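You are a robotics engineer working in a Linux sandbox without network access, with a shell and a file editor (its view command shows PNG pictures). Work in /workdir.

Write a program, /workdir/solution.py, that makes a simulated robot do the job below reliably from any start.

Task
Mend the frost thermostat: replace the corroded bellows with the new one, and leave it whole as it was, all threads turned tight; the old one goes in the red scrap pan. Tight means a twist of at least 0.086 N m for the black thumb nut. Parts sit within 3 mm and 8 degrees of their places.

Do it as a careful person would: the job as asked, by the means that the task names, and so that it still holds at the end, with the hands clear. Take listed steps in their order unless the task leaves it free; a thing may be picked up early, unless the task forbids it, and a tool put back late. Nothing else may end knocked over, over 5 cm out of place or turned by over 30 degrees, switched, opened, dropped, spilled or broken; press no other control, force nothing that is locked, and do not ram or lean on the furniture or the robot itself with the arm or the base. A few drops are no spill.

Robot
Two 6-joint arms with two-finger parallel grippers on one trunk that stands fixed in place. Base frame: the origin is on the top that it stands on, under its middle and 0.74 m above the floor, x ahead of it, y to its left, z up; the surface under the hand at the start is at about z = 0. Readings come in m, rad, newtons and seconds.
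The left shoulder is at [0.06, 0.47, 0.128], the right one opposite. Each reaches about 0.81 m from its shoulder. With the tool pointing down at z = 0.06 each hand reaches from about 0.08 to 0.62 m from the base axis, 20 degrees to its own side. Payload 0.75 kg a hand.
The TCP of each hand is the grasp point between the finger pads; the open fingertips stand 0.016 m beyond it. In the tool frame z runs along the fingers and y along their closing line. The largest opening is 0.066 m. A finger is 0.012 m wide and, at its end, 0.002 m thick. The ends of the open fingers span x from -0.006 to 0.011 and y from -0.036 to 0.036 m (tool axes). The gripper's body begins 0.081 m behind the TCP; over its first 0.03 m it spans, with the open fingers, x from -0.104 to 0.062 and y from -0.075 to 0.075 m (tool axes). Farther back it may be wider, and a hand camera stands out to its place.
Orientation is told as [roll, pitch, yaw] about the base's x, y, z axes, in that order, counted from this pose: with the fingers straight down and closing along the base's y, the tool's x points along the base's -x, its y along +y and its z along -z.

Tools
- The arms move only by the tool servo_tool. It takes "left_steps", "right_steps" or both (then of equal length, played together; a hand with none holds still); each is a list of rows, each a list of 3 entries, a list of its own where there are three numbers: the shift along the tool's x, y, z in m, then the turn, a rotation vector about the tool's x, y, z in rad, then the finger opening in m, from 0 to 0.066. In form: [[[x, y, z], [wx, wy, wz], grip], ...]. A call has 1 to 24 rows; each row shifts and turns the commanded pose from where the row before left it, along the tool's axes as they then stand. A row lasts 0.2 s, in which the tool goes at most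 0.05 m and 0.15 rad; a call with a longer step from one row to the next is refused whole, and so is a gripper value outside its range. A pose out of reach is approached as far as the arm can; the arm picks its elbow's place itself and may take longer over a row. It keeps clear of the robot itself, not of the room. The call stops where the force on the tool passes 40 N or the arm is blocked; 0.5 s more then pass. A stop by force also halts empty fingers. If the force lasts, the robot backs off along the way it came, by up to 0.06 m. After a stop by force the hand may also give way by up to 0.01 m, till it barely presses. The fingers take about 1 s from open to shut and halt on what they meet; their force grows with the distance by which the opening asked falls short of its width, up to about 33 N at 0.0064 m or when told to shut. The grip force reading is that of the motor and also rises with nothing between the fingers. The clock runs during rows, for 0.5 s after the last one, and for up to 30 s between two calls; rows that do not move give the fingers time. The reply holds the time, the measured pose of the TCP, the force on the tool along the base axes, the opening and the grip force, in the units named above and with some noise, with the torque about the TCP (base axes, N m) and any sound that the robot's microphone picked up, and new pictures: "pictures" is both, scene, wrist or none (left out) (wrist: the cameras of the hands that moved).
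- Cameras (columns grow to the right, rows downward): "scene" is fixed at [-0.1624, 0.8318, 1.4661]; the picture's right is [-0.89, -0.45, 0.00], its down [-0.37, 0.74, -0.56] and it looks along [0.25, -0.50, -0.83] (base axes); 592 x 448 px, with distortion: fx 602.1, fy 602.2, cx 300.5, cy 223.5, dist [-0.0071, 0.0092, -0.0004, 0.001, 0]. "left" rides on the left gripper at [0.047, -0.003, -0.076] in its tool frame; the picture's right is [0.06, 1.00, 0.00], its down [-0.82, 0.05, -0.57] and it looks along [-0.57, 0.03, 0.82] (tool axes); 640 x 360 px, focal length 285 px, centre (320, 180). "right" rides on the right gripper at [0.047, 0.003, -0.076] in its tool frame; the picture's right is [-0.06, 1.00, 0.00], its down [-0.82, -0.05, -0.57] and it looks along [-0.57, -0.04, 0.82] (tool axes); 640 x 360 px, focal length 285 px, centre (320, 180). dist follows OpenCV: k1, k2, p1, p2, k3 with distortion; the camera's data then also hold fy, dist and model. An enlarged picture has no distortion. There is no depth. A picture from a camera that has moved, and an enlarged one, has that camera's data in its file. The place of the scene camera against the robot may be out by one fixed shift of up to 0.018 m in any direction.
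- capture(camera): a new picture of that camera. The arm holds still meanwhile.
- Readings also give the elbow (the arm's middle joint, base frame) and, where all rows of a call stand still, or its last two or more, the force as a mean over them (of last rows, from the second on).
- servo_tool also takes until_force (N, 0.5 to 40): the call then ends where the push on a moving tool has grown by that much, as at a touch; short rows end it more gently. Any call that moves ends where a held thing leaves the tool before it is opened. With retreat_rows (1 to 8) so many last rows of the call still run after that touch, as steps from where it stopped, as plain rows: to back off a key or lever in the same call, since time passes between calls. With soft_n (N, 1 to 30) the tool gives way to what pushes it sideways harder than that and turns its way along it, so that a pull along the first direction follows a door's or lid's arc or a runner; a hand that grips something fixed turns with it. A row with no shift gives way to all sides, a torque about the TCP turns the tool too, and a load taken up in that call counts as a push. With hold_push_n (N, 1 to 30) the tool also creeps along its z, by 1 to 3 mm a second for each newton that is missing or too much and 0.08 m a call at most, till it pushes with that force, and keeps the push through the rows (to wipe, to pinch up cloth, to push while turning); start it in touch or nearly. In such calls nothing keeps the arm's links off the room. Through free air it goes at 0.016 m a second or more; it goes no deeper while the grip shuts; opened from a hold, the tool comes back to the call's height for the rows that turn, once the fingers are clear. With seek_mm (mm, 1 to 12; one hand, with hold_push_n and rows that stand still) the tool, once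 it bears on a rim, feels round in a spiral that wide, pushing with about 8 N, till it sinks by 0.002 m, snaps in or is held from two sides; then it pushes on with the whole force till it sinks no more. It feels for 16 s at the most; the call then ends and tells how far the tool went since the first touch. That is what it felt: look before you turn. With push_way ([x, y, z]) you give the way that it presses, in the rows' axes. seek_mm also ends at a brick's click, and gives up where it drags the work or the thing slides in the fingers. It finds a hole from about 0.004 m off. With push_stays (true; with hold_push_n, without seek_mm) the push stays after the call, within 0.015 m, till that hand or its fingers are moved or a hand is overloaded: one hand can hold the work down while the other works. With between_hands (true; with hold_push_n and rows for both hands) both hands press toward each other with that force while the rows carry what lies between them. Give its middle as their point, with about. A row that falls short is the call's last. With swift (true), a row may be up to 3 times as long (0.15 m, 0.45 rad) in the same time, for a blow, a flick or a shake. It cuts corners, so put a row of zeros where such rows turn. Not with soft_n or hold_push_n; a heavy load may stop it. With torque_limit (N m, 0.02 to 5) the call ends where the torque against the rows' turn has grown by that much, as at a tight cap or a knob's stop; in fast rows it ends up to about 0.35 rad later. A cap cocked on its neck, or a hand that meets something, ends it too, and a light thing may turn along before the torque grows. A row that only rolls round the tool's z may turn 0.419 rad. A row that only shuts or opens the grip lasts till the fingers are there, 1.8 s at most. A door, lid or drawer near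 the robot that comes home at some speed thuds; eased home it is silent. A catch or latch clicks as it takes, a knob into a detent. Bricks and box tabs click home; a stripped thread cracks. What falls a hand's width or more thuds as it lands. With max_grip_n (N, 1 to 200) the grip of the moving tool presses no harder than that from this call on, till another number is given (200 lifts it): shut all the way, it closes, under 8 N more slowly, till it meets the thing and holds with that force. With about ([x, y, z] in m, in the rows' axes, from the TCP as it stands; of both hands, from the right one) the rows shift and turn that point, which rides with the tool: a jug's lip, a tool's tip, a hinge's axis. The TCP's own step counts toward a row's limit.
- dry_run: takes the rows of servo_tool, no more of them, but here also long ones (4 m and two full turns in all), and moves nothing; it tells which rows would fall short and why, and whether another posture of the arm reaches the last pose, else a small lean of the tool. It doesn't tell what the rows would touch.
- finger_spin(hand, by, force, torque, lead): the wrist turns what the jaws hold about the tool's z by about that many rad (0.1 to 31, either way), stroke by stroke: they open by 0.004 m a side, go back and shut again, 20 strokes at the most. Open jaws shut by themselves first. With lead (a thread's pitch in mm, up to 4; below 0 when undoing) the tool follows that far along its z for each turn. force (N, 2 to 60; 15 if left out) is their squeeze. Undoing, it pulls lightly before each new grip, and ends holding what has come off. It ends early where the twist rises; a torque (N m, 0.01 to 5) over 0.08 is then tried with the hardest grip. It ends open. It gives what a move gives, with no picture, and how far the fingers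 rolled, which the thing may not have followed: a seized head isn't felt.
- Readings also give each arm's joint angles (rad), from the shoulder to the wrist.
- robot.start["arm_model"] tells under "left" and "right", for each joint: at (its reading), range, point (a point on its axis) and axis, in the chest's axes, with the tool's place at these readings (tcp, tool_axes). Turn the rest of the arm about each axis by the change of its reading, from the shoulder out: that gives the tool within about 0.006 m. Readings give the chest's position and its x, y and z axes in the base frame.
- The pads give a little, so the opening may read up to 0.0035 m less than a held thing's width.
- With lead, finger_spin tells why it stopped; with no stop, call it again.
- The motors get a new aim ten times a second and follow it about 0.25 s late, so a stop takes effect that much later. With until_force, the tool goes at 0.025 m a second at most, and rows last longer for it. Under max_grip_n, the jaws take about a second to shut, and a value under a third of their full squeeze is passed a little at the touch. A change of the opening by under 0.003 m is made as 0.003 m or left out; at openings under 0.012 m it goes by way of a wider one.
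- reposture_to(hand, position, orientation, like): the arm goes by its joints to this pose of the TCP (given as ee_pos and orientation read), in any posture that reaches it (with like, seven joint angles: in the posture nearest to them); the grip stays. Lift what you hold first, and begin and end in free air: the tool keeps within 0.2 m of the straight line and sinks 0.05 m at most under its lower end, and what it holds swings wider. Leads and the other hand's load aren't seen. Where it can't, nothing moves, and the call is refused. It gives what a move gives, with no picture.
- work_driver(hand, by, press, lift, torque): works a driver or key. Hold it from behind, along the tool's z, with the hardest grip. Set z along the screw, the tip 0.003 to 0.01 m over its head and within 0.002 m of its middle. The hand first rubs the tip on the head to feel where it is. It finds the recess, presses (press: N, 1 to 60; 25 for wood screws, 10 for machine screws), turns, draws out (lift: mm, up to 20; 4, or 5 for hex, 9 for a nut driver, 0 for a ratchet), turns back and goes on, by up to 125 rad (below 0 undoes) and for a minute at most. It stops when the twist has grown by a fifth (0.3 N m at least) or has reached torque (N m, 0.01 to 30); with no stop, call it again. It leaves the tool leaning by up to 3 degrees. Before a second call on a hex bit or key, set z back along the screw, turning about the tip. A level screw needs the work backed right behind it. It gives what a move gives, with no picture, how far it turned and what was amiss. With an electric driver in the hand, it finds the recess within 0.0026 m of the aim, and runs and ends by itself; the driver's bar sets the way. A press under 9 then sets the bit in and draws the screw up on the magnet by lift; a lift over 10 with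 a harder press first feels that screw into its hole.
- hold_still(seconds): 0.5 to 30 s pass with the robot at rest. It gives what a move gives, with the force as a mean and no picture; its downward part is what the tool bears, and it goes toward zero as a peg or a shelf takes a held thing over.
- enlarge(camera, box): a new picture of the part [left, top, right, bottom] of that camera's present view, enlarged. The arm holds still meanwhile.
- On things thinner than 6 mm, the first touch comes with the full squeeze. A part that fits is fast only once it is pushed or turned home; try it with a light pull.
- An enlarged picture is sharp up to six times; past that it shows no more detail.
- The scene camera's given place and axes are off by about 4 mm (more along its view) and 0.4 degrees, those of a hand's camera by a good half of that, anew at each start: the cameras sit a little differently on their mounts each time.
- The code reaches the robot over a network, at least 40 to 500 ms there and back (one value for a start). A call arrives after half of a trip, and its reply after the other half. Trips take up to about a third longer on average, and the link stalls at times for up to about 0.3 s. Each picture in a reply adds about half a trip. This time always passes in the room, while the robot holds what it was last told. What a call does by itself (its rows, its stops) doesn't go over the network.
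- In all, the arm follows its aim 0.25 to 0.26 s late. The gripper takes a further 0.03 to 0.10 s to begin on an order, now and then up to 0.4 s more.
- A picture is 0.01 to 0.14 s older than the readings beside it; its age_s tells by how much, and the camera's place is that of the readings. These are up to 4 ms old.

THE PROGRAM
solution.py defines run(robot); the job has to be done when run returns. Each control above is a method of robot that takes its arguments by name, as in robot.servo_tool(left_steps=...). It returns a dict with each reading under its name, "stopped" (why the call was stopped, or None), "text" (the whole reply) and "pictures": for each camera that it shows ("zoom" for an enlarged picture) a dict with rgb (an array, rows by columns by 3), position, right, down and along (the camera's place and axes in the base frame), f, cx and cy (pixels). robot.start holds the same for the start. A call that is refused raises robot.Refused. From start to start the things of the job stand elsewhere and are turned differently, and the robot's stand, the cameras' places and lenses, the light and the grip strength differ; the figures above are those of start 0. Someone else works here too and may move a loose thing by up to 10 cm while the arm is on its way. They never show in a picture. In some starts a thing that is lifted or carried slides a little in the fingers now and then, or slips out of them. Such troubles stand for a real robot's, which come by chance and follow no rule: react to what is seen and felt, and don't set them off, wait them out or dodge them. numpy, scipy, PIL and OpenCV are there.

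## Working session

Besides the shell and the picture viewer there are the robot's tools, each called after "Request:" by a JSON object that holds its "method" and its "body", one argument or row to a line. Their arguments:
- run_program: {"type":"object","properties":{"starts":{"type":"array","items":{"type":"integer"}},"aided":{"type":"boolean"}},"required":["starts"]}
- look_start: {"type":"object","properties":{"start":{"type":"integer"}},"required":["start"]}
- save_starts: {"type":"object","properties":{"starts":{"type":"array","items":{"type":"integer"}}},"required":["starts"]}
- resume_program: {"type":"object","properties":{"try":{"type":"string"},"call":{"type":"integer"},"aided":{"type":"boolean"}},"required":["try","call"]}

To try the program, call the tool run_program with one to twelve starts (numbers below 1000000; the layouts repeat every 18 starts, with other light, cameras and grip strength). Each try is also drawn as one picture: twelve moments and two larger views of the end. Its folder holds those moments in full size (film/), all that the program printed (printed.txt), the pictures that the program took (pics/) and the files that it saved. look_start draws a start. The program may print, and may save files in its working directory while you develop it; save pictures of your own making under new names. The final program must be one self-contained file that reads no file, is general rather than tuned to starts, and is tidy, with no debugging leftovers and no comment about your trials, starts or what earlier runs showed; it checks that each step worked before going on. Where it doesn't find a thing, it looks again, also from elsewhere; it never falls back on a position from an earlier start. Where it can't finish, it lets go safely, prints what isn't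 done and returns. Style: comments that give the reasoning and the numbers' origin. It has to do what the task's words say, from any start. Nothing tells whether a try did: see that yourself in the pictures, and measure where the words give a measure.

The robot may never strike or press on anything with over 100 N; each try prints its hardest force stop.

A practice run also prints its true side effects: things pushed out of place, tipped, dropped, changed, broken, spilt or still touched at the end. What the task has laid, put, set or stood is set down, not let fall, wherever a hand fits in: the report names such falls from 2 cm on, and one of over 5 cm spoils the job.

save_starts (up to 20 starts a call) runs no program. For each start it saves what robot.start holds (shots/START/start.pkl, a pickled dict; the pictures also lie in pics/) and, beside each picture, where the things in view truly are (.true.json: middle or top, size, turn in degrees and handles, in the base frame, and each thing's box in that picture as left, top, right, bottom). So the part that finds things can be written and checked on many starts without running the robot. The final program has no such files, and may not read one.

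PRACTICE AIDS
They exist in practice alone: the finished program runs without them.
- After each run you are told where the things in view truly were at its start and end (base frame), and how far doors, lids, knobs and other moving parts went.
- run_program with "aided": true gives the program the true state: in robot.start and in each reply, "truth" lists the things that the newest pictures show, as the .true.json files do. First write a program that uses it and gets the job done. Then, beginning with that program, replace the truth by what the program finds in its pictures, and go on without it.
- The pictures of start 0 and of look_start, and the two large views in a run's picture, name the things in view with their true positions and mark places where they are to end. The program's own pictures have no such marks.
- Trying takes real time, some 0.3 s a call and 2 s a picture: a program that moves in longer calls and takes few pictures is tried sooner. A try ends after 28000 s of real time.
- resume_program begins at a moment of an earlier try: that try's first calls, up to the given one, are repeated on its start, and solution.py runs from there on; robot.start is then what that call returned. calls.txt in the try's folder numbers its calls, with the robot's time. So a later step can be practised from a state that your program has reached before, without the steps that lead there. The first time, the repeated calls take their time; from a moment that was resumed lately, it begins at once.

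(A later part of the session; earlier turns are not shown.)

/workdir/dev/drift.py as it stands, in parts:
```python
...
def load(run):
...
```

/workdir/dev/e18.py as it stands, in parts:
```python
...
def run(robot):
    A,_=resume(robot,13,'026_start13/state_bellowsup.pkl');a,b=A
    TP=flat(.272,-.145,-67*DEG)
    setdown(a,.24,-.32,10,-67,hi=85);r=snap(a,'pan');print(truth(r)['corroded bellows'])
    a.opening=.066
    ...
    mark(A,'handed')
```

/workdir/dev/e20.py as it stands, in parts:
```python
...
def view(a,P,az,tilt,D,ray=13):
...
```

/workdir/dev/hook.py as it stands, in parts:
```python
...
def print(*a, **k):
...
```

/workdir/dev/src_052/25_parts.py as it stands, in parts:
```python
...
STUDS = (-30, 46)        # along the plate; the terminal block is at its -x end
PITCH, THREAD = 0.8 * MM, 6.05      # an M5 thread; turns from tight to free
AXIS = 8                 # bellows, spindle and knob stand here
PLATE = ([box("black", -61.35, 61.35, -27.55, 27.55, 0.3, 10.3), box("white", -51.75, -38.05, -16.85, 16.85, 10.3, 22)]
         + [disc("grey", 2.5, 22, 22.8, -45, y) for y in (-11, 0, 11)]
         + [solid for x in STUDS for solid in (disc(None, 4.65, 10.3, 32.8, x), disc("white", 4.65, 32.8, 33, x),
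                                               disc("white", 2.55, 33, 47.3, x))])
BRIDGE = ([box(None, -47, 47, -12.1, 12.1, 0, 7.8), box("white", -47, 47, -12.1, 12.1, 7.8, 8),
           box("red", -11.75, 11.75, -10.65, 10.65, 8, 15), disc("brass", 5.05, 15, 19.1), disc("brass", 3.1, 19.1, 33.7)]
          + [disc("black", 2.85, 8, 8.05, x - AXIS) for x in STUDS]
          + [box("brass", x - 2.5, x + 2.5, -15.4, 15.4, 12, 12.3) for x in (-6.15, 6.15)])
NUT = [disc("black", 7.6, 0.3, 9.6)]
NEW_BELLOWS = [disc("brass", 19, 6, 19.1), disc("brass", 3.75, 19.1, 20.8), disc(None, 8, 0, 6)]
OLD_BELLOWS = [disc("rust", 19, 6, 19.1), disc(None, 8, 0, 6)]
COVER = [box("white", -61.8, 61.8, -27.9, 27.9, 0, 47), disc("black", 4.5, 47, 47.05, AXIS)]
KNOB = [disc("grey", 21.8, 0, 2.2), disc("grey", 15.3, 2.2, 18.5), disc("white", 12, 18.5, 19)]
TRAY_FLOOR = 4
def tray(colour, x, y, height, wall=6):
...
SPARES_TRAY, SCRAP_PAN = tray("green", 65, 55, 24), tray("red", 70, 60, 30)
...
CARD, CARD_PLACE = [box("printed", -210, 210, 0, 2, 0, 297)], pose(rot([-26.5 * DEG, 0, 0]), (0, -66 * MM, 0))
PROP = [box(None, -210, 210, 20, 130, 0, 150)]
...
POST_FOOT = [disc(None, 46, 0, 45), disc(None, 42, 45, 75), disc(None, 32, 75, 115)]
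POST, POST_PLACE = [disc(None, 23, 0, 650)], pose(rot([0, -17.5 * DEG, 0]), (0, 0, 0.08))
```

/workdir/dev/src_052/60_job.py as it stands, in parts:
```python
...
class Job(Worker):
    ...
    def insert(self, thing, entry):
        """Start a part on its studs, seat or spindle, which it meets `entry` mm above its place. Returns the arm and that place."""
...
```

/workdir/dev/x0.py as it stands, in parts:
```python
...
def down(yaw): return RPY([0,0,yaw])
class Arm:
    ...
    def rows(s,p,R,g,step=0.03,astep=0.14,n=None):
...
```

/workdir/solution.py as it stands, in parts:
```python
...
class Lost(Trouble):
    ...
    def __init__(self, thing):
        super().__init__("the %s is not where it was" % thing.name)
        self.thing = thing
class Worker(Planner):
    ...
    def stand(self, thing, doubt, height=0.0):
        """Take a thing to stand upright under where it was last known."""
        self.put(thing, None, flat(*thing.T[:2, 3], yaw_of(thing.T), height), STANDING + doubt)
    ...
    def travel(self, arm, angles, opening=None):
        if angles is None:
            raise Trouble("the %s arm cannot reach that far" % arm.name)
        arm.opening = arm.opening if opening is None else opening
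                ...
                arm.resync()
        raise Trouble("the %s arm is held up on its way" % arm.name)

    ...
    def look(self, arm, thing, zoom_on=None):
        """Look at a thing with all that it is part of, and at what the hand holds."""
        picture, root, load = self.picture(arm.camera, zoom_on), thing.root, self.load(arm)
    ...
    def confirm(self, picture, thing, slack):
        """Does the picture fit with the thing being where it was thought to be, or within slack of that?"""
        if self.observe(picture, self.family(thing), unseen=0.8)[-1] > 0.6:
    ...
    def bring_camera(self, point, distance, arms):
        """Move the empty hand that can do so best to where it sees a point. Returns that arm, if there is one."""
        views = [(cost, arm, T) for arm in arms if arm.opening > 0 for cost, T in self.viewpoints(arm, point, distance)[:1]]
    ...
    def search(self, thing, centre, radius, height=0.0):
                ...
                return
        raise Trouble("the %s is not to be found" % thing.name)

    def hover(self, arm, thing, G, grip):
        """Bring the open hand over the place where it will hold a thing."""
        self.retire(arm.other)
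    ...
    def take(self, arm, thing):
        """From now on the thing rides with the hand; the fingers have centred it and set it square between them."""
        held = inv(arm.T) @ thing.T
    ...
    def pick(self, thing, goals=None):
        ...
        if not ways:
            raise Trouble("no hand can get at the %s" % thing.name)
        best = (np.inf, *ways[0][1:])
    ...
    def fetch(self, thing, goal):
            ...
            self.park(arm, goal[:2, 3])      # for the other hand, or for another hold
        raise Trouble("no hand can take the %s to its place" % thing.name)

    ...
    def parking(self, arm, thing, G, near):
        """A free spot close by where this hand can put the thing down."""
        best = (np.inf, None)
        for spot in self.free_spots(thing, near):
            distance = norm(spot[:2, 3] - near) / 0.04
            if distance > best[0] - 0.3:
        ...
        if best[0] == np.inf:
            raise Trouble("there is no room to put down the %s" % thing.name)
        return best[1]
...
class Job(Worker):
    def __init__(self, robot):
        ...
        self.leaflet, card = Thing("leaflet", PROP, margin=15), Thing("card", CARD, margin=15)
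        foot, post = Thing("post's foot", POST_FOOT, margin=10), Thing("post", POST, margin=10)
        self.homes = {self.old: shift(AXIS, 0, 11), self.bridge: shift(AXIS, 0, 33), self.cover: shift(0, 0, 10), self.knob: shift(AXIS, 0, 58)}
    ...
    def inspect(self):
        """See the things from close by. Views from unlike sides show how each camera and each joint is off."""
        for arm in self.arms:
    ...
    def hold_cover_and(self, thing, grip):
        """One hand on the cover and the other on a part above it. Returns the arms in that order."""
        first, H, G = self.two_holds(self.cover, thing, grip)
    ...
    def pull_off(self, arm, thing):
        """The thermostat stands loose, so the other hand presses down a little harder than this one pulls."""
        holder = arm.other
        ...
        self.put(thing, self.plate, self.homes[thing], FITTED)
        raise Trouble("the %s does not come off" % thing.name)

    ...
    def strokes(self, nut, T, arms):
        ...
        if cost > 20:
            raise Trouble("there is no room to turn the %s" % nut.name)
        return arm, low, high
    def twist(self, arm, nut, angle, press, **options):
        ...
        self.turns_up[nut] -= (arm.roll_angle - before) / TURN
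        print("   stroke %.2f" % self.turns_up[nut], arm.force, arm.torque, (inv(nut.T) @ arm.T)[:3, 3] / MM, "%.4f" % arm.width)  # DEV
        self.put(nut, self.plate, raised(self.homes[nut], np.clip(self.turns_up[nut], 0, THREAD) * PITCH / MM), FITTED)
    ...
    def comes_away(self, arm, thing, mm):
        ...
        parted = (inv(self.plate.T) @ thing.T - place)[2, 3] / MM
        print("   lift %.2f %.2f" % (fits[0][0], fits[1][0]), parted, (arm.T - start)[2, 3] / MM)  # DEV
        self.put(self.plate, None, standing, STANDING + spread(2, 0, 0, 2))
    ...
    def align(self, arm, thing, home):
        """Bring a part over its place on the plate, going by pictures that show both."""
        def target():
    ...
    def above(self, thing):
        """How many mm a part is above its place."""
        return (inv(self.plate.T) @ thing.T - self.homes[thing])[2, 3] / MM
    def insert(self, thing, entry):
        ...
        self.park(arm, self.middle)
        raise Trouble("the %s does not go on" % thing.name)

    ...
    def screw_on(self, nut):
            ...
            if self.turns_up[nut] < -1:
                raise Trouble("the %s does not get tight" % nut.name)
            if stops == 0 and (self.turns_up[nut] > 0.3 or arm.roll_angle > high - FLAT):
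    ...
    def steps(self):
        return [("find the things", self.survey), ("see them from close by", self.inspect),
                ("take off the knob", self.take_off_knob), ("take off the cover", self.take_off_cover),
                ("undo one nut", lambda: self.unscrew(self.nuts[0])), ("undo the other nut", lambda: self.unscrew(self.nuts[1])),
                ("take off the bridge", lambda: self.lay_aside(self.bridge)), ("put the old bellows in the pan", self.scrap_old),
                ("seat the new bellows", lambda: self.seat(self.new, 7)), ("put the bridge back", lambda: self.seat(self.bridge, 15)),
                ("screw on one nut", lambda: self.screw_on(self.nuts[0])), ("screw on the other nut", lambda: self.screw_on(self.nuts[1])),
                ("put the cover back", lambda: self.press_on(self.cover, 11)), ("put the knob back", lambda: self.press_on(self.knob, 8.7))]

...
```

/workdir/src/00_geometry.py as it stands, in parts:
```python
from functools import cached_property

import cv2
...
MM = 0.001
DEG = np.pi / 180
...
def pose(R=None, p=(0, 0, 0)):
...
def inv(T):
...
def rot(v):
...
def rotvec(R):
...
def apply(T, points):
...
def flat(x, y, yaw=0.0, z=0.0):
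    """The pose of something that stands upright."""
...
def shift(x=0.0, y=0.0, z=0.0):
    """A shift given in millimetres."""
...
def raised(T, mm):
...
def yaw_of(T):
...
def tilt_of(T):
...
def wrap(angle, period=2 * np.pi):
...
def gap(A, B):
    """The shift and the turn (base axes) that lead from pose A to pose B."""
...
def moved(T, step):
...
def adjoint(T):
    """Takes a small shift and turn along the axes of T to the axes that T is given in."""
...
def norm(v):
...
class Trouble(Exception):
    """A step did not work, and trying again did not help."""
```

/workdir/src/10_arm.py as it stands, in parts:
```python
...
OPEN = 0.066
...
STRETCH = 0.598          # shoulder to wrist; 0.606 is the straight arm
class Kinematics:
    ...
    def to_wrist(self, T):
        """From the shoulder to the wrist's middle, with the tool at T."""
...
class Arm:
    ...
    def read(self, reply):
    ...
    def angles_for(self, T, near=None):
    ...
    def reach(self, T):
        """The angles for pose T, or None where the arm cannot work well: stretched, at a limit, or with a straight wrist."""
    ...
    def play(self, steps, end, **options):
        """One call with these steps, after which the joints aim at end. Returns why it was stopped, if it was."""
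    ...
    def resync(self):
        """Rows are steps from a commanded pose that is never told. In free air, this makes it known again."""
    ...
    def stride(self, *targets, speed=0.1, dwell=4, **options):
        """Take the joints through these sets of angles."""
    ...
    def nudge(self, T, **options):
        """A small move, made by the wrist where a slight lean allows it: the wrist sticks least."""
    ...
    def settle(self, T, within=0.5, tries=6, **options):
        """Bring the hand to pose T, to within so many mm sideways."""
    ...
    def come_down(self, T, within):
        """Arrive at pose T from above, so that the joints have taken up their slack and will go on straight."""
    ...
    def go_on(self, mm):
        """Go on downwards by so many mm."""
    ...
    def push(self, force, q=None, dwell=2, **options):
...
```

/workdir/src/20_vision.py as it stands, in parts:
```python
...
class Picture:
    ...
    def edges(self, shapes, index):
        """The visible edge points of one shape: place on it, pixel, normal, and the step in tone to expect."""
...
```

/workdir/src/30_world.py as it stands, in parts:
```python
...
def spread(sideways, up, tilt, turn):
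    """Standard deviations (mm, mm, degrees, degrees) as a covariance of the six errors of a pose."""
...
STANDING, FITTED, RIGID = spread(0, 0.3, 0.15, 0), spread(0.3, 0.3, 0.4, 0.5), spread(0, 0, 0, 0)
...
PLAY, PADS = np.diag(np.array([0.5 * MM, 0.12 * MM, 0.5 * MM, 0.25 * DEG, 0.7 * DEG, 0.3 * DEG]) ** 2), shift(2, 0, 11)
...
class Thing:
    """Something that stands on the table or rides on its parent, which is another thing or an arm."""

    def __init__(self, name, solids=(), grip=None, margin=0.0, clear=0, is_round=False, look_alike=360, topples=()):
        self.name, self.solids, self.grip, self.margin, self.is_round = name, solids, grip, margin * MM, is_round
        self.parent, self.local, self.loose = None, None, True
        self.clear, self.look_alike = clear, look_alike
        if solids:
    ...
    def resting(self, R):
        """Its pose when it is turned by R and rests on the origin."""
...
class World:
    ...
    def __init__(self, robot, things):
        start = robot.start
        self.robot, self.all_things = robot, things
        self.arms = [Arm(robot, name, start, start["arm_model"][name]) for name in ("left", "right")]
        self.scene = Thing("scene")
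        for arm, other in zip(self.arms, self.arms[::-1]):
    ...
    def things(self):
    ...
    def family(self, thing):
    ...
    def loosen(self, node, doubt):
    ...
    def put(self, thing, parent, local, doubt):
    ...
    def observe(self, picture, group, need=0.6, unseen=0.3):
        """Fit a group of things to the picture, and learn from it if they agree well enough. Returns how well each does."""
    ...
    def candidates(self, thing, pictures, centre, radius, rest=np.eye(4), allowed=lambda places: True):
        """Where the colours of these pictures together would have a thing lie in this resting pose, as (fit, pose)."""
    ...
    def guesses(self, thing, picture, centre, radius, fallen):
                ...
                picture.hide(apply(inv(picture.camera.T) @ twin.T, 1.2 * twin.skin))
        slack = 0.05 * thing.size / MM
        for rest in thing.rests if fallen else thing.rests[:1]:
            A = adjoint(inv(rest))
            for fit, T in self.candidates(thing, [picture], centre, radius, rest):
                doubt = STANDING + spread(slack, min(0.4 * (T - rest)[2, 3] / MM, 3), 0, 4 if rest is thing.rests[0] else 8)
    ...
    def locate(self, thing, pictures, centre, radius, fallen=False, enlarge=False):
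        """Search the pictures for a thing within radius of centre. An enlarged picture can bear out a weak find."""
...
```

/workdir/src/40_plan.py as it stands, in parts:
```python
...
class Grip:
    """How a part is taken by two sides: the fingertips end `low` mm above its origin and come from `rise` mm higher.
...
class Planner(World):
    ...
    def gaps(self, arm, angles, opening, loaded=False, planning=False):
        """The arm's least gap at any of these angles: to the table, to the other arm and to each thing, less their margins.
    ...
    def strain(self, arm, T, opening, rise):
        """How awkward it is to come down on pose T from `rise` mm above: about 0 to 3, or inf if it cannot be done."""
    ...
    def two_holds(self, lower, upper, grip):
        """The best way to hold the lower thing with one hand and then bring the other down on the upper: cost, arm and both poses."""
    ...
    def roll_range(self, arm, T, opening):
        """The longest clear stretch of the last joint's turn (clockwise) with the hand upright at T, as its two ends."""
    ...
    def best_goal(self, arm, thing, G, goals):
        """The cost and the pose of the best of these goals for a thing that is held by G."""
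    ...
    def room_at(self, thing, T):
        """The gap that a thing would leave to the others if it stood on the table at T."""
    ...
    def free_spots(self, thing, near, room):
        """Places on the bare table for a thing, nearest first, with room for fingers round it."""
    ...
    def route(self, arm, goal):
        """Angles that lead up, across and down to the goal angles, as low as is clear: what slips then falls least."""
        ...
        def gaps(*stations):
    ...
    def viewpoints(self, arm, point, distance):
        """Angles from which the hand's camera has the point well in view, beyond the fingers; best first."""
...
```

```bash
cd /workdir; cat dev/hook.py dev/kin.py dev/mk.sh dev/show.sh dev/sub.py dev/st.py dev/r1.py
```

```text
# ================================================================ DEV HOOKS
import pickle, time, sys, traceback
np.set_printoptions(precision=2, suppress=True, linewidth=200)
import builtins
DEVLOG = [None]


def print(*a, **k):
    a = [F(x, 2 if np.abs(x).max() < 1 else 1) if isinstance(x, (np.ndarray, float, np.floating)) else x for x in a]
    builtins.print(*a, file=DEVLOG[0] or sys.stdout, flush=True)


def F(v, n=1):
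    return ",".join("%.*f" % (n, x) for x in np.ravel(v))


TRUE_NAMES = {"thermostat": "thermostat wall plate", "cover": "vented cover", "knob": "temperature knob", "bridge": "switch bridge"}


class Spy:
    def __init__(self, robot):
        self.robot, self.start, self.Refused, self.n, self.truth, self.t = robot, robot.start, robot.Refused, 0, [], 0

    def __getattr__(self, name):
        def call(**kw):
            r = getattr(self.robot, name)(**kw)
            self.n += 1; self.reply = r
            self.t = r.get("t", self.t)
            if r.get("truth"): self.truth = r["truth"]
            if r.get("pictures"): self.last = r
            if r.get("stopped") or "heard" in r["text"] or name in ("reposture_to", "finger_spin") or "seek_mm" in kw:
                print("   [%d]" % self.n, name, r.get("stopped"), "|", " | ".join(l for l in r["text"].split("\n") if not l.startswith(("left", "right", "chest", "t:")))[:400])
            return r
        return call


def state_of(job):
    for arm in job.arms: arm.hold_of = next((i for i, t in enumerate(job.all_things) if t.grip is arm.hold), -1) if arm.hold else None
    ix = lambda n: None if n is None else job.nodes.index(n)
    return dict(P=job.P.copy(), nodes=[{k: getattr(n, k) for k in ("aim", "ease", "ease_doubt", "offset", "opening", "seen_at", "q", "width", "hold_of")} if n in job.arms
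                                       else (ix(n.parent), n.local) for n in job.nodes], notes=getattr(job, "notes", {}), turns=[job.turns_up[n] for n in job.nuts])


def restore(job, d):
    job.P = d["P"].copy(); job.notes = d["notes"]; job.turns_up = dict(zip(job.nuts, d.get("turns", (0, 0))))
    for n, s in zip(job.nodes, d["nodes"]):
        if n in job.arms:
            n.__dict__.update(s); i = s.get("hold_of")
            n.hold = None if i is None else SPINDLE_GRIP if i < 0 else job.all_things[i].grip
        else: n.parent, n.local = None if s[0] is None else job.nodes[s[0]], s[1]


def mark(job, name):
    print("MARK", name, "call", job.robot.n, "t", job.robot.t)
    pickle.dump(dict(state_of(job), call=job.robot.n), open("state_%s.pkl" % name, "wb"))


def true_of(job, thing):
    name = TRUE_NAMES.get(thing.name, thing.name)
    c = [t for t in job.robot.truth if "centre" in t and (t["name"].endswith(name) or name == "thumb nut" and "nut" in t["name"])]
    return min(c, key=lambda t: norm(np.array(t["centre"][:2]) - thing.T[:2, 3])) if c else None


def tl(job):
    print("   truth", [(t["name"].split()[-1], [round(c * 1000) for c in t["centre"]], t["yaw"], t.get("tilt")) for t in job.robot.truth if t["name"] not in ("leaflet", "scrap pan", "red scrap pan", "spares tray")])


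_picture, _observe, _COUNT = World.picture, World.observe, [0]


def picture_(self, camera, zoom_on=None):
    p = _picture(self, camera, zoom_on)
    _COUNT[0] += 1
    p.number = _COUNT[0]
    p.canvas = cv2.resize(p.rgb, None, fx=1.5, fy=1.5, interpolation=cv2.INTER_CUBIC)[..., ::-1].copy()
    cv2.drawContours(p.canvas, cv2.findContours(cv2.resize(p.hidden, None, fx=1.5, fy=1.5), cv2.RETR_LIST, cv2.CHAIN_APPROX_SIMPLE)[0], -1, (255, 128, 0), 1)
    p.path = "v_%03d_%s.jpg" % (p.number, camera.name)
    cv2.imwrite(p.path, p.canvas)
    data = dict(list(self.robot.last["pictures"].values())[0]); data["rgb"] = cv2.imencode(".png", data["rgb"])[1]
    with open("log.pkl", "ab") as f:
        pickle.dump(dict(number=p.number, call=self.robot.n, camera=camera.name, data=data, state=state_of(self), truth=self.robot.truth, zoom=zoom_on is not None), f)
    return p


def observe_(self, picture, group, need=0.6, unseen=0.3):
    before = inv(picture.camera.T) @ group[0].T
    picture.last = None
    shares = _observe(self, picture, group, need, unseen)
    if need < 1 and picture.last is not None:
        thing, ok = group[0], shares[-1] >= need
        t = true_of(self, thing)
        d = inv(before) @ inv(picture.camera.T) @ thing.T
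        e = "" if t is None else "e %s %.0f" % (F((thing.T[:3, 3] - np.r_[t["centre"][:2], t["foot_top_z"][0]]) * 1000, 0), wrap(yaw_of(thing.T) - t["yaw"] * DEG) / DEG)
        arm = picture.camera.parent
        if ok or need < 0.61:
            print("  p%d c%d %s %s%s %.2f n=%d d=%s %.1f %s" % (picture.number, self.robot.n, picture.camera.name[0], thing.name.split()[-1][:6], "" if ok else " FAIL", shares[-1], len(picture.last[1]),
                  F(d[:3, 3] * 1000), norm(rotvec(d[:3, :3])) / DEG, e))
            at = np.vstack([f[1] for f in picture.last[0]])
            for a, w in zip(at, picture.last[2]):
                cv2.circle(picture.canvas, tuple(int(v) for v in ((a + .5) * 1.5 - .5) * 16), 12, (0, 0, 255) if not ok else (255, 0, 255) if w > .45 else (0, 200, 255), -1, cv2.LINE_AA, 4)
            cv2.imwrite(picture.path, picture.canvas)
    return shares


World.picture, World.observe = picture_, observe_


def begin(robot, resume=None):
    spy = Spy(robot)
    if resume is None:
        return Job(spy)
    run_dir, name = resume
    d = pickle.load(open("/workdir/runs/%s/state_%s.pkl" % (run_dir, name), "rb"))
    spy.start = pickle.load(open("/workdir/runs/%s/start.pkl" % run_dir, "rb"))
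    job = Job(spy)
    restore(job, d)
    spy.n = d["call"]
    r = spy.hold_still(seconds=0.5)
    for arm in job.arms: arm.read(r)
    return job


def run(robot):
    DEVLOG[0] = open("dev.txt", "w")
    job = begin(robot, RESUME)
    pickle.dump(job.robot.start, open("start.pkl", "wb"))
    t0 = time.time()
    steps = job.steps()
    try:
        for i, (what, step) in enumerate(steps):
            if FIRST <= i < LAST:
                mark(job, str(i)); print("STEP", i, what, "real %.0f" % (time.time() - t0))
                job.attempt(step)
        mark(job, str(min(LAST, len(steps))))
        extra(job)
    except Exception:
        print(traceback.format_exc()); builtins.print("EXC", traceback.format_exc().strip().split("\n")[-1])
    print("END calls", job.robot.n, "pictures", _COUNT[0], "real %.0f" % (time.time() - t0))


RESUME, FIRST, LAST = None, 0, 99


def extra(job):
    pass
# kinematic dry run of the whole plan on the true layouts: python3 dev/kin.py 0 1 2 ...
import pickle,sys,os,time,traceback,glob
sys.path.insert(0,'/workdir/dev');from lay import layout
exec(''.join(open(f).read() for f in sorted(glob.glob('/workdir/src/*.py'))).replace(" print(\"  "," (lambda *a:0)(\"  "))
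np.set_printoptions(precision=2,suppress=True,linewidth=200)
class R:
    Refused=Exception
def play(self,steps,end,**k):
    self.aim=end;self.q=end-SAG;self.calls=getattr(self,'calls',0)+1;self.time+=.5+.2*len(steps)
    if self.opening>0:self.width=self.opening
Arm.play=play;Arm.learn_ease=lambda *a:None
def stride(self,*t,**k):
    self.calls=getattr(self,'calls',0)+1;self.q=t[-1];self.aim=self.q+SAG
    assert (np.abs(self.q-self.kin.limits.mean(1))<np.ptp(self.kin.limits,axis=1)/2).all(),self.q
    if self.opening>0:self.width=self.opening
Arm.stride=stride;Arm.push=lambda *a,**k:None
def shut_on(self,arm,thing,grip): arm.opening=0;arm.width=grip.width;arm.hold=grip
Job.shut_on=shut_on;Job.search=lambda *a,**k:None
PIC={}
def look(self,arm,*a,**k):
    if arm.name not in PIC: PIC[arm.name]=Picture(self.robot.start["pictures"][arm.name])
    return PIC[arm.name]
Job.look=look
Job.pull_off=lambda self,arm,thing:self.take(arm,thing)
def comes_away(self,arm,nut,mm):
    if mm==12: self.take(arm,nut);self.rise(arm,12);return True
    return False
Job.comes_away=comes_away
_twist=Job.twist
def twist(self,arm,nut,angle,press,**k):
    _twist(self,arm,nut,angle,press,**k);return angle>0 and self.turns_up[nut]<0
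Job.twist=twist
def push(self,force,*a,**k):
    if force[2]<-10:self.heard.append('heard: snap')
Arm.push=push
LOG=[]
def wrapm(name,fmt):
    f=getattr(Job,name)
    def g(self,*a,**k):
        r=f(self,*a,**k);LOG.append(fmt(self,r,*a));return r
    setattr(Job,name,g)
tilt=lambda T:np.arccos(np.clip(-T[2,2],-1,1))/DEG
wrapm('two_holds',lambda s,r,lo,up,g:'%s%s x%.0f t%.0f/%.0f'%(up.name[0],r[0].name[0].upper(),r[1][0,3]/MM,tilt(r[1]),tilt(r[2])))
wrapm('strokes',lambda s,r,*a:'n%s%.0f'%(r[0].name[0].upper(),(r[2]-r[1])/DEG))
wrapm('parking',lambda s,r,arm,th,G,near:'P%s%s%.0f'%(th.name[0],arm.name[0].upper(),norm(r[:2,3]-near)/MM))
wrapm('fetch',lambda s,r,th,g:'F%s%s t%.0f'%(th.name[0],r[0].name[0].upper(),tilt(r[0].T)))
exec(open('/workdir/dev/kin_extra.py').read())
for s in map(int,sys.argv[1:]):
    r=R();r.start=pickle.load(open(f'/workdir/shots/{s}/start.pkl','rb'));d=layout(s)
    if s%18!=10: d.update(layout(s%18+18))
    else: d['spares tray']=dict(centre=[-.006,.287],yaw=-57)
    job=Job(r);LOG.clear();t0=time.time()
    if 'new bellows' not in d: d['new bellows']=d.get('spares tray',dict(centre=[.2,-.25],yaw=0))
    if 'spares tray' not in d: d['spares tray']=d['new bellows']
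    if 'scrap pan' not in d: d['scrap pan']=dict(centre=d['red scrap pan']['top'],yaw=d['red scrap pan']['yaw'])
    for th,n in ((job.plate,'vented cover'),(job.tray,'spares tray'),(job.pan,'scrap pan'),(job.leaflet,'leaflet'),(job.new,'new bellows')):
        if n in d: job.put(th,None,flat(*d[n]['centre'][:2],d[n]['yaw']*DEG)@shift(y=-30 if n=='leaflet' else 0,z=4 if th is job.new else 0),STANDING)
    for a in job.arms: a.stride(a.rest)
    try:
        for what,step in job.steps()[1:]: step()
    except Exception as e:
        LOG.append('!! %s: %s'%(what,e if isinstance(e,Trouble) else traceback.format_exc()))
    print(s,'%.0fs'%(time.time()-t0),' | '.join(LOG),flush=True)
# usage: sh dev/mk.sh [extra file]   (dev build with hooks)
cd /workdir; cat src/*.py dev/hook.py $1 > solution.py; python3 -m py_compile solution.py
# usage: sh dev/show.sh run [grep -v pattern]
cut -c1-${W:-150} /workdir/runs/$1*/dev.txt | grep -v "^  File\|^    [a-z~^(]\|^  *[~^]*$\|^MARK" | grep -v "${2:-zzzz}"
import glob
def sub(f, a, b, n=1):
    path=glob.glob('/workdir/src/%s*.py'%f)[0]
    s=open(path).read(); assert s.count(a)>=1, (path,a)
    assert n==0 or s.count(a)==1, ('many',path,a)
    open(path,'w').write(s.replace(a,b))
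def between(f, a, b, new):
    path=glob.glob('/workdir/src/%s*.py'%f)[0]
    s=open(path).read(); assert s.count(a)==1,(s.count(a),a); i=s.index(a); j=s.index(b,i+1) if b else len(s)
    open(path,'w').write(s[:i]+new+s[j:])
# offline: job = state(run, mark or picture number)
import pickle,sys,glob
sys.path.insert(0,'/workdir/dev')
exec(''.join(open(f).read() for f in sorted(glob.glob('/workdir/src/*.py'))))
exec(open('/workdir/dev/hook.py').read().split('_picture, _observe')[0])
from drift import load
class R: Refused=Exception
def state(run,mark=None,pic=None):
    d=glob.glob('/workdir/runs/%s*'%run)[0]
    r=R();r.start=pickle.load(open(d+'/start.pkl','rb'));job=Job(r)
    if pic is None: restore(job,pickle.load(open(d+'/state_%s.pkl'%mark,'rb')));return job
    e=[e for e in load(run) if e['number']==pic][0];restore(job,e['state'])
    data=dict(e['data']);data['rgb']=cv2.imdecode(data['rgb'],1)
    class Cam:
        def capture(s,camera): return dict(pictures={camera:data})
        def enlarge(s,camera,box): return dict(pictures={'zoom':data})
    r.capture=Cam().capture;r.enlarge=Cam().enlarge;r.truth=e['truth']
    cam=job.scene if e['camera']=='scene' else [a.camera for a in job.arms if a.name==e['camera']][0]
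    return job,job.picture(cam)
def extra(job):
    job.robot.capture(camera="scene"); tl(job)
```

```bash
cd /workdir; grep -n "def free_spots" -A22 dev/src_052/40_plan.py; ls runs | tail -8; cat dev/drift.py; cat dev/mont.py; cat dev/lay.py; tail -5 runs/052_start0/calls.txt; tail -3 runs/052_start0/dev.txt | cut -c1-300
```

```text
107:    def free_spots(self, thing, near):
108-        """Places on the bare table for a thing, nearest first, with room for fingers round it."""
109-        standing = [other for other in self.things if other.root not in self.arms and other is not thing]
110-        # Only between things that stand on the table is it certain that there is table.
111-        feet = [apply(other.T, other.skin)[:, :2] for other in standing if other.parent is None]
112-        hull = cv2.convexHull(np.float32(np.vstack(feet + [arm.kin.points[1, :2] + 0.07 * CUBE[:, :2] for arm in self.arms])))
113-        line = np.arange(-0.36, 0.361, 0.015)
114-        spots = np.stack(np.meshgrid(line, line), -1).reshape(-1, 2)
115-        spots = spots[np.argsort(np.hypot(*spots.T))] + near
116-        skin = thing.skin[::1 + len(thing.skin) // 60] * [1, 1, 0] + [0, 0, 5 * MM]
117-        for spot in spots:
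118-            for turn in (0,) if thing.is_round else (0, 45, -45, 90, -90):
119-                T = flat(*spot, yaw_of(thing.T) + turn * DEG)
120-                points = apply(T, skin)
121-                if (cv2.pointPolygonTest(hull, tuple(spot), True) > 0.25 * thing.size
122-                        and all(norm(spot - arm.kin.points[1, :2]) > 0.14 + thing.size / 2 for arm in self.arms)
123-                        and all(solid.distance(apply(inv(other.T), points)).min() > 0.03 + other.margin
124-                                for other in standing if norm(other.T[:2, 3] - spot) < other.extent + thing.size + 0.05
125-                                for solid in other.solids)):
126-                    yield T
127-
128-    def route(self, arm, goal):
129-        """Angles that lead up, across and down to the goal angles, as low as is clear: what slips then falls least."""
047_start13
048_start13
049_start13
050_start13
051_start13
052_start0
052_start1
052_start3
# plate truth per picture: python3 dev/drift.py run [from to]
import sys,pickle,glob
import numpy as np
def load(run):
    out=[]
    with open(glob.glob('/workdir/runs/%s*/log.pkl'%run)[0],'rb') as f:
        while True:
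            try: out.append(pickle.load(f))
            except EOFError: return out
if __name__=='__main__':
    L=load(sys.argv[1]);a,b=(map(int,sys.argv[2:4]) if len(sys.argv)>2 else (0,999));last=None;s=''
    for e in L:
        p=[t for t in e['truth'] if 'wall plate' in t['name']]
        if p and a<=e['number']<=b:
            v=np.r_[np.array(p[0]['centre'][:2])*1000,p[0]['yaw']]
            if last is not None and np.abs(v-last).max()>1.5: s+='p%d:%+.0f,%+.0f,%+.0f° '%(e['number'],*(v-last))
            if last is None or np.abs(v-last).max()>1.5: last=v
    print(s)
import sys
from PIL import Image, ImageDraw
# usage: mont.py out cols [scale] files...
out=sys.argv[1]; cols=int(sys.argv[2]); sc=float(sys.argv[3]); fs=sys.argv[4:]
ims=[Image.open(f).convert('RGB') for f in fs]
ims=[i.resize((int(i.width*sc),int(i.height*sc)),Image.LANCZOS) for i in ims]
w=max(i.width for i in ims);h=max(i.height for i in ims)
W=Image.new('RGB',(w*cols,h*((len(ims)+cols-1)//cols)))
for k,i in enumerate(ims):
    ImageDraw.Draw(i).text((3,3),fs[k].split('/')[-1],fill=(255,255,0))
    W.paste(i,((k%cols)*w,(k//cols)*h))
W.save(out)
import json,os,sys,glob
def layout(s):
    d={}
    for c in ('scene','left','right'):
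        j=json.load(open(f'/workdir/shots/{s}/pics/000_{c}.true.json'))
        for t in (j if isinstance(j,list) else j.get('things',j.get('truth'))): d[t['name']]=t
    return d
if __name__=='__main__':
  for s in sorted((int(os.path.basename(p)) for p in glob.glob('/workdir/shots/*')),key=lambda s:(s%18,s)):
    try:d=layout(s)
    except Exception as e: print(s,e);continue
    f=lambda n:('%4d %4d %4d'%(d[n]['centre'][0]*1000,d[n]['centre'][1]*1000,d[n]['yaw']) if n in d else ' '*14)
    print('%3d'%s,'| th',f('vented cover'),'| kn',f('temperature knob'),'| tray',f('spares tray'),'| nb',f('new bellows'),'| pan',f('scrap pan'),'| leaf',f('leaflet'),d.get('leaflet',{}).get('size'))
656 1407.0 s servo_tool
657 1410.1 s servo_tool
658 1412.5 s servo_tool
659 1412.8 s capture
660 1413.3 s capture
MARK 14 call 659 t 1412.5
   truth [('plate', [144, -33, 25], -84.0, 0), ('bellows', [145, -41, 22], -110.0, 0), ('bridge', [145, -42, 50], -84.0, 0), ('nut', [140, -3, 46], -62.0, 0), ('nut', [149, -79, 46], -84.0, 0), ('cover', [144, -33, 34], -83.0, 0), ('knob', [144, -41, 67], -115.0, 0), ('bellows', [184, -167, 15], -95
END calls 660 pictures 119 real 2700
```

```bash
cd /workdir; cat > /tmp/k1.py <<'E'
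import sys; sys.path.insert(0,'/workdir/dev')
from drift import load
import numpy as np
for run in ('052_start0','052_start1','052_start3'):
    s=''
    for e in load(run):
        k=[t for t in e['truth'] if 'knob' in t['name']]; p=[t for t in e['truth'] if 'wall plate' in t['name'] or 'cover' in t['name']]
        par=e['state']['nodes'][11][0]
        if k and e['camera']!='scene': s+='p%d%s[%s] %.0f/%s '%(e['number'],e['camera'][0],par,k[0]['yaw'],'%.0f'%p[0]['yaw'] if p else '-')
    print(run,s[:700],'...',s[-400:],'\n')
E
python3 /tmp/k1.py
```

```text
052_start0 p2l[5] -73/-73 p3r[5] -73/-73 p4l[5] -73/-73 p5l[5] -73/-73 p6l[5] -73/-73 p7r[5] -73/-73 p8r[5] -73/-73 p9r[5] -73/-73 p10l[5] -73/-73 p11r[5] -73/-73 p12l[5] -73/-73 p13l[5] -73/-73 p14l[5] -73/-73 p15l[5] -165/-73 p16l[5] -165/-73 p17r[5] -165/-73 p18r[5] -165/-73 p19l[5] -165/-72 p20r[5] -165/-73 p21r[5] -165/-73 p22r[5] -165/-73 p23r[5] -165/-73 p24r[5] -165/-73 p25r[5] -165/-73 p26r[5] -165/-73 p27r[5] -165/-73 p28r[5] -165/-72 p29r[5] -165/-72 p30r[5] -165/-71 p31r[5] -165/-71 p32r[5] -165/-71 p33r[5] -165/-71 p34r[5] -165/-71 p35r[5] -165/-71 p36r[5] -165/-71 p37r[5] -165/-71 p38r[5] -165/-71 p39r[5] -165/-71 p40r[5] -165/-69 p41r[5] -165/-69 p42r[5] -165/-69 p43r[5] -165/-70 p44r[5] ... 5/-77 p98r[5] -165/-77 p99r[5] -165/-78 p100r[5] -165/-79 p101r[5] -165/-80 p102r[5] -165/-83 p103r[5] -165/-84 p104r[5] -165/-84 p105r[5] -165/-84 p106r[5] -165/-84 p107r[5] -165/-84 p108r[5] -165/-84 p109r[5] -165/-84 p110r[5] -165/-84 p111r[5] -165/-84 p112r[5] -165/-84 p113r[5] -165/-84 p114r[5] -165/-84 p115r[5] -165/-84 p116r[5] -114/-84 p117r[5] -114/-84 p118r[5] -114/-84 p119r[5] -115/-84  

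052_start1 p2l[5] -57/-57 p3r[5] -57/-57 p4l[5] -57/-57 p5l[5] -57/-57 p6l[5] -57/-57 p7r[5] -57/-57 p8r[5] -57/-57 p9r[5] -57/-57 p10l[5] -57/-57 p11r[5] -57/-57 p12l[5] -57/-57 p13l[5] -56/-57 p14l[5] -56/-57 p15r[5] -56/-57 p16l[5] -56/-57 p17r[5] -56/-57 p18r[5] -56/-57 p19r[5] -56/-57 p20r[5] -56/-57 p21r[5] -56/-57 p22r[5] -56/-57 p23r[5] -56/-57 p24r[5] -56/-56 p25r[5] -56/-56 p26r[5] -56/-56 p27r[5] -56/-56 p28r[5] -56/-55 p29r[5] -56/-54 p30r[5] -56/-54 p31r[5] -56/-54 p32r[5] -56/-54 p33r[5] -56/-54 p34r[5] -56/-53 p35r[5] -56/-53 p36r[5] -56/-53 p37r[5] -56/-53 p38r[5] -56/-53 p39r[5] -56/-53 p40r[5] -56/-53 p41r[5] -56/-54 p42r[1] -56/-54 p43r[1] -56/-54 p44r[None] -56/-54 p45r[None] -56/-5 ... p92r[1] -56/-54 p93r[1] -56/-55 p94r[5] -56/-55 p95r[1] -56/-55 p96r[5] -56/-55 p97r[5] -56/-55 p98r[5] -56/-56 p99r[5] -56/-56 p100r[5] -56/-56 p101r[5] -56/-57 p102r[5] -56/-57 p103r[5] -56/-58 p104r[5] -56/-58 p105r[5] -56/-58 p106r[5] -56/-58 p107r[5] -56/-58 p108r[5] -56/-58 p109r[5] -56/-58 p110r[5] -56/-58 p111r[5] -56/-58 p112r[5] -50/-58 p113r[5] -49/-58 p114r[5] -49/-58 p115r[5] -49/-58  

052_start3 p2l[5] -64/-64 p3r[5] -64/-64 p4l[5] -64/-64 p5l[5] -64/-64 p6l[5] -64/-64 p7r[5] -64/-64 p8r[5] -64/-64 p9r[5] -64/-64 p10l[5] -64/-64 p11r[5] -64/-64 p12l[5] -64/-64 p13l[5] -64/-64 p14l[5] -64/-64 p15l[5] -64/-64 p16l[5] 27/-63 p17l[5] 27/-63 p18r[5] 27/-62 p19l[5] 27/-63 p20r[5] 27/-63 p21r[5] 27/-63 p22l[5] 27/-63 p23l[5] 27/-63 p24l[5] 27/-63 p25l[5] 27/-63 p26l[5] 27/-63 p27l[5] 27/-63 p28l[5] 27/-63 p29l[5] 27/-62 p30l[5] 27/-62 p31l[5] 27/-62 p32l[5] 27/-61 p33l[5] 27/-61 p34l[5] 27/-61 p35r[5] 27/-61 p36r[5] 27/-61 p37r[5] 27/-78 p38r[5] 27/-78 p39l[5] 27/-78 p40r[5] 27/-78 p41r[5] 27/-78 p42r[5] 27/-78 p43r[5] 27/-78 p44r[5] 27/-78 p45r[5] 27/-78 p46r[5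] 27/-79 p47r[5] 27/-79 p48r ... -79 p72r[None] 27/-79 p73r[None] 27/-79 p74r[None] 27/-79 p75l[None] 27/-79 p76l[None] 27/-79 p77l[None] 27/-79 p78l[None] 27/-79 p79l[None] 27/-79 p80l[None] 27/-79 p81l[None] 27/-79 p82l[None] 27/-79 p83l[None] 27/-79 p84l[None] 27/-79 p85l[None] 27/-79 p86l[None] 27/-79 p87l[None] 27/-79 p88l[None] 27/-80 p89l[None] 27/-84 p90l[None] 27/-84 p92r[None] 27/-84 p93l[None] 27/-84 p94l[None] 27/-85  
```

```bash
cd /workdir; cp -r src dev/src_pre_ctx8; cat > src/50_skills.py <<'E'


# ---------------------------------------------------------------- looking, taking and putting

LEAN = 40 * DEG          # a hand that leans further than this when it puts something down comes too near the table


class Worker(Planner):
    def __init__(self, robot, things):
        super().__init__(robot, things)
        self.lost, self.tries = [], 0

    def load(self, arm):
        return next((thing for thing in self.all_things if thing.parent is arm), None)

    def stand(self, thing, doubt, height=0.0):
        """Take a thing to stand upright under where it was last known."""
        self.put(thing, None, flat(*thing.T[:2, 3], yaw_of(thing.T), height), STANDING + doubt)

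    def miss(self, thing):
        """Note that a thing has to be searched for. Returns the trouble to raise."""
        self.lost += [thing] * (thing not in self.lost)
        return Trouble("the %s is not where it was" % thing.name)

    def check_hold(self, arm):
        thing = self.load(arm)
        if thing and arm.width < thing.grip.width - 4 * MM:
            self.stand(thing, spread(20, 0, 0, 20))
            raise self.miss(thing)

    def travel(self, arm, angles, opening=None):
        if angles is None:
            raise Trouble("the %s arm cannot reach that far" % arm.name)
        arm.opening = arm.opening if opening is None else opening
        for _ in range(3):
            stopped = arm.stride(*self.route(arm, angles), speed=0.12 if self.load(arm) else 0.2, dwell=2)
            self.check_hold(arm)
            if not stopped:
                if np.abs(arm.q - angles).max() < 3 * DEG:
                    return
                arm.resync()
        raise Trouble("the %s arm is held up on its way" % arm.name)

    def retire(self, arm):
        if arm.opening > 0 and np.abs(arm.q - arm.rest).max() > 4 * DEG:
            self.travel(arm, arm.rest)

    def rise(self, arm, mm, speed=0.03):
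        start = arm.T
        arm.stride(*[arm.angles_for(raised(start, part)) for part in np.linspace(0, mm, 2 + int(abs(mm) / 25))[1:]], speed=speed, dwell=2)
        self.check_hold(arm)

    # ---- looking

    def play_of(self, thing):
        A = adjoint(inv(thing.local) @ PADS)
        return A @ PLAY @ A.T

    def look(self, arm, thing):
        """Look at a thing with all that it is part of, and at what the hand holds."""
        picture, root, load = self.picture(arm.camera), thing.root, self.load(arm)
        for other in self.things:
            if other.parent is None and other.loose:
                self.loosen(other, spread(0.3, 0, 0, 0.3))
        if load:
            self.loosen(load, 0.2 * self.play_of(load))
            self.confirm(picture, load, 40 * self.play_of(load), 0.5)
        if root is not self.landmark:
            self.observe(picture, self.family(self.landmark), 0.65)
        if root is not arm and not self.confirm(picture, root, spread(6, 0, 0, 5)):
            raise self.miss(root)
        return picture

    def confirm(self, picture, thing, slack, need=0.6):
        """Does the picture fit with the thing being where it was thought to be, or within slack of that?"""
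        if self.observe(picture, self.family(thing), unseen=0.8)[-1] > 0.6:
            return True
        self.loosen(thing, slack)
        return self.observe(picture, self.family(thing), need, unseen=0.8)[-1] > need

    def bring_camera(self, point, distance):
        """Move the empty hand that can do so best to where it sees a point. Returns that arm, if there is one."""
        views = [(cost, arm, T) for arm in self.arms if arm.opening > 0 for cost, T in self.viewpoints(arm, point, distance)[:2]]
        for _, arm, T in sorted(views, key=lambda view: view[0]):
            with suppress(Trouble):
                self.retire(arm.other)
                self.travel(arm, arm.reach(T), OPEN)
                return arm
        return None

    def search(self, thing, centre, radii, fallen=False):
        """Look for a thing from where the cameras are and then from other places, in ever wider circles."""
        def cameras(radius):
            yield min((arm.camera for arm in self.arms), key=lambda camera: norm(camera.T[:2, 3] - centre))
            for ring in (0, 0.6 * radius):
                for bearing in np.arange(0, 2 * np.pi, np.pi / 3) if ring else (0,):
                    arm = self.bring_camera(np.r_[centre + ring * np.array([np.cos(bearing), np.sin(bearing)]), 0], 0.26)
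                    if arm:
                        yield arm.camera
                yield self.scene
        return any(self.locate(thing, [self.picture(camera)], centre, radius, fallen, enlarge=True)
                   for radius in radii for camera in cameras(radius))

    def find_again(self, thing):
        """What was moved by someone else lies within 10 cm; what has fallen may have rolled further."""
        return self.search(thing, thing.T[:2, 3], (0.14, 0.3), fallen=True)

    def review(self):
        """See whether each loose thing is still where it was."""
        for thing in self.things:
            arm = thing.parent is None and thing.loose and thing.margin < 5 * MM and self.bring_camera(thing.T[:3, 3], 0.24)
            if arm and not self.confirm(self.picture(arm.camera), thing, spread(6, 0, 0, 5)):
                self.miss(thing)

    # ---- taking

    def hover(self, arm, thing, G, grip):
        """Bring the open hand over the place where it will hold a thing."""
        self.retire(arm.other)
        for _ in range(4):
            self.travel(arm, arm.reach(raised(thing.T @ G, grip.rise)), grip.opening)
            self.look(arm, thing)
            off = gap(arm.T, raised(thing.T @ G, grip.rise))
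            print("   hover", off[:3] / MM, off[3:] / DEG, arm.ease / DEG)  # DEV
            if norm(off[:3]) < 6 * MM and norm(off[3:]) < 3 * DEG:
                return

    def reach_round(self, arm, thing, G, grip):
        self.hover(arm, thing, G, grip)
        arm.settle(raised(thing.T @ G, grip.rise), 1.2, 2)
        arm.stride(*[arm.angles_for(raised(thing.T @ G, mm)) for mm in (grip.rise / 2, 2)], speed=0.04)
        arm.settle(thing.T @ G, 0.8, 3, free=False)

    def shut_on(self, arm, thing, grip):
        arm.hold = grip
        arm.grip(0, max_grip_n=grip.force)
        self.loosen(thing.root, spread(0.7, 0, 0, 1))
        print("   shut", thing.name, "%.4f" % arm.width)  # DEV
        if abs(arm.width - grip.width) > 3 * MM:
            raise self.miss(thing.root)

    def leave(self, arm):
        """Stop pressing, open the hand, and draw it up and off unless the other one is in the way."""
        arm.push([0, 0, -2])
        arm.opening = arm.hold.opening
        if self.gaps(arm, [arm.angles_for(raised(arm.T, arm.hold.rise))], arm.opening)[1] > -8 * MM:
            self.rise(arm, arm.hold.rise, 0.06)
        else:
            arm.push([0, 0, 0])

    def take(self, arm, thing):
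        """From now on the thing rides with the hand; the fingers have centred it and set it square between them."""
        held = inv(arm.T) @ thing.T
        closing = held[1, :3]
        square = closing * [1, 1, 0] / norm(closing[:2]) if thing.is_round else np.round(closing)
        held[:3, :3], held[1, 3] = held[:3, :3] @ rot(np.cross(square, closing)), 0
        self.put(thing, arm, held, RIGID)
        self.loosen(thing, 2 * self.play_of(thing))

    def choose_hold(self, thing, goals=()):
        """The arm and the hand's pose that suit a thing best where it is, and one of the goals too if that can be."""
        ways = self.holds(thing, thing.grip)
        if not ways:
            raise Trouble("no hand can get at the %s" % thing.name)
        best = (np.inf, *ways[0][1:])
        for cost, arm, G in ways if goals else ():
            if cost < best[0] - 0.3:
                best = min(best, (cost + self.best_goal(arm, thing, G, goals)[0], arm, G), key=lambda way: way[0])
        return best[1:]

    def grasp(self, thing, goals=()):
        arm, G = self.choose_hold(thing, goals)
        self.reach_round(arm, thing, G, thing.grip)
        self.shut_on(arm, thing, thing.grip)
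        return arm

    def pick(self, thing, goals=()):
        arm = self.grasp(thing, goals)
        height = thing.clear if thing.T[2, 3] > 8 * MM else 15
        self.take(arm, thing)
        self.rise(arm, height)

    def fetch(self, thing, goals):
        """Get a thing into a hand that can take it to one of the goals. Returns that arm and that goal."""
        for _ in range(4):
            if thing.parent not in self.arms:
                self.pick(thing, goals)
            arm = thing.parent
            cost, goal = self.best_goal(arm, thing, inv(thing.local), goals)
            if cost < np.inf:
                return arm, goal
            self.park(arm, goal[:2, 3])      # for the other hand, or for another hold
        raise Trouble("no hand can take the %s to its place" % thing.name)

    # ---- putting down

    def set_down(self, arm, goal):
        """Stand the held thing on the table or in a tray. The hand aims a little too low; the soft joints give."""
        thing = self.load(arm)
        self.travel(arm, arm.reach(raised(goal @ inv(thing.local), 18)))
        self.look(arm, thing)
        arm.stride(*[arm.angles_for(raised(goal @ inv(thing.local), mm)) for mm in (6, -5)], speed=0.025, free=False)
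        self.check_hold(arm)
        print("     lower ->", (inv(goal) @ thing.T)[:3, 3] / MM, rotvec((inv(goal) @ thing.T)[:3, :3]) / DEG, "F", arm.force)  # DEV
        if (thing.T - goal)[2, 3] > 6 * MM and self.tries < 2:
            self.rise(arm, 15)
            raise Trouble("something is in the way of the %s" % thing.name)
        self.stand(thing, spread(2 + tilt_of(goal) / DEG / 4, 1, 0, 2), goal[2, 3] * (tilt_of(goal) < 1 * DEG))
        self.leave(arm)
        self.look(arm, thing)

    def turns(self, thing, goal, step=30):
        return [goal @ flat(0, 0, turn * DEG) for turn in range(0, 360, step if thing.is_round else 360)]

    def parking(self, arm, thing, near):
        """A free spot close by where this hand can put the thing down.

        What was picked up lying is put down as upright as the hand allows, and then rights itself or is taken anew.
        """
        G = inv(thing.local)
        pointing = -G[:3, 2]
        axis, tilt = np.cross(pointing, [0, 0, 1]), np.arccos(np.clip(pointing[2], -1, 1))
        rest = thing.resting(rot(axis / norm(axis) * (tilt - LEAN))) if tilt > LEAN + 9 * DEG else np.eye(4)
        for room in (30 * MM, 12 * MM):
            best = (np.inf, None)
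            for spot in self.free_spots(thing, near, room):
                distance = norm(spot[:2, 3] - near) / 0.04
                if distance > best[0] - 0.3:
                    break
                if norm(arm.kin.to_wrist(raised(spot @ rest @ G, thing.grip.rise))) < STRETCH + 0.15 * thing.is_round * np.sin(min(tilt, LEAN)):
                    cost, goal = self.best_goal(arm, thing, G, [T @ rest for T in self.turns(thing, spot, 90)])
                    best = min(best, (cost + distance, goal), key=lambda way: way[0])
            if best[0] < np.inf:
                return best[1]
        raise Trouble("there is no room to put down the %s" % thing.name)

    def park(self, arm, near):
        self.set_down(arm, self.parking(arm, self.load(arm), near))

    # ---- when something goes wrong

    def attempt(self, step):
        """Do a step. Each one goes on from whatever state it finds, so after trouble it is simply begun again."""
        for self.tries in range(8):
            try:
                if self.tries:
                    self.recover()
                return step()
            except (Trouble, self.robot.Refused, ValueError) as trouble:
                print("   TROUBLE", trouble if isinstance(trouble, Trouble) else traceback.format_exc())  # DEV
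                reason = str(trouble)
        raise Trouble(reason)
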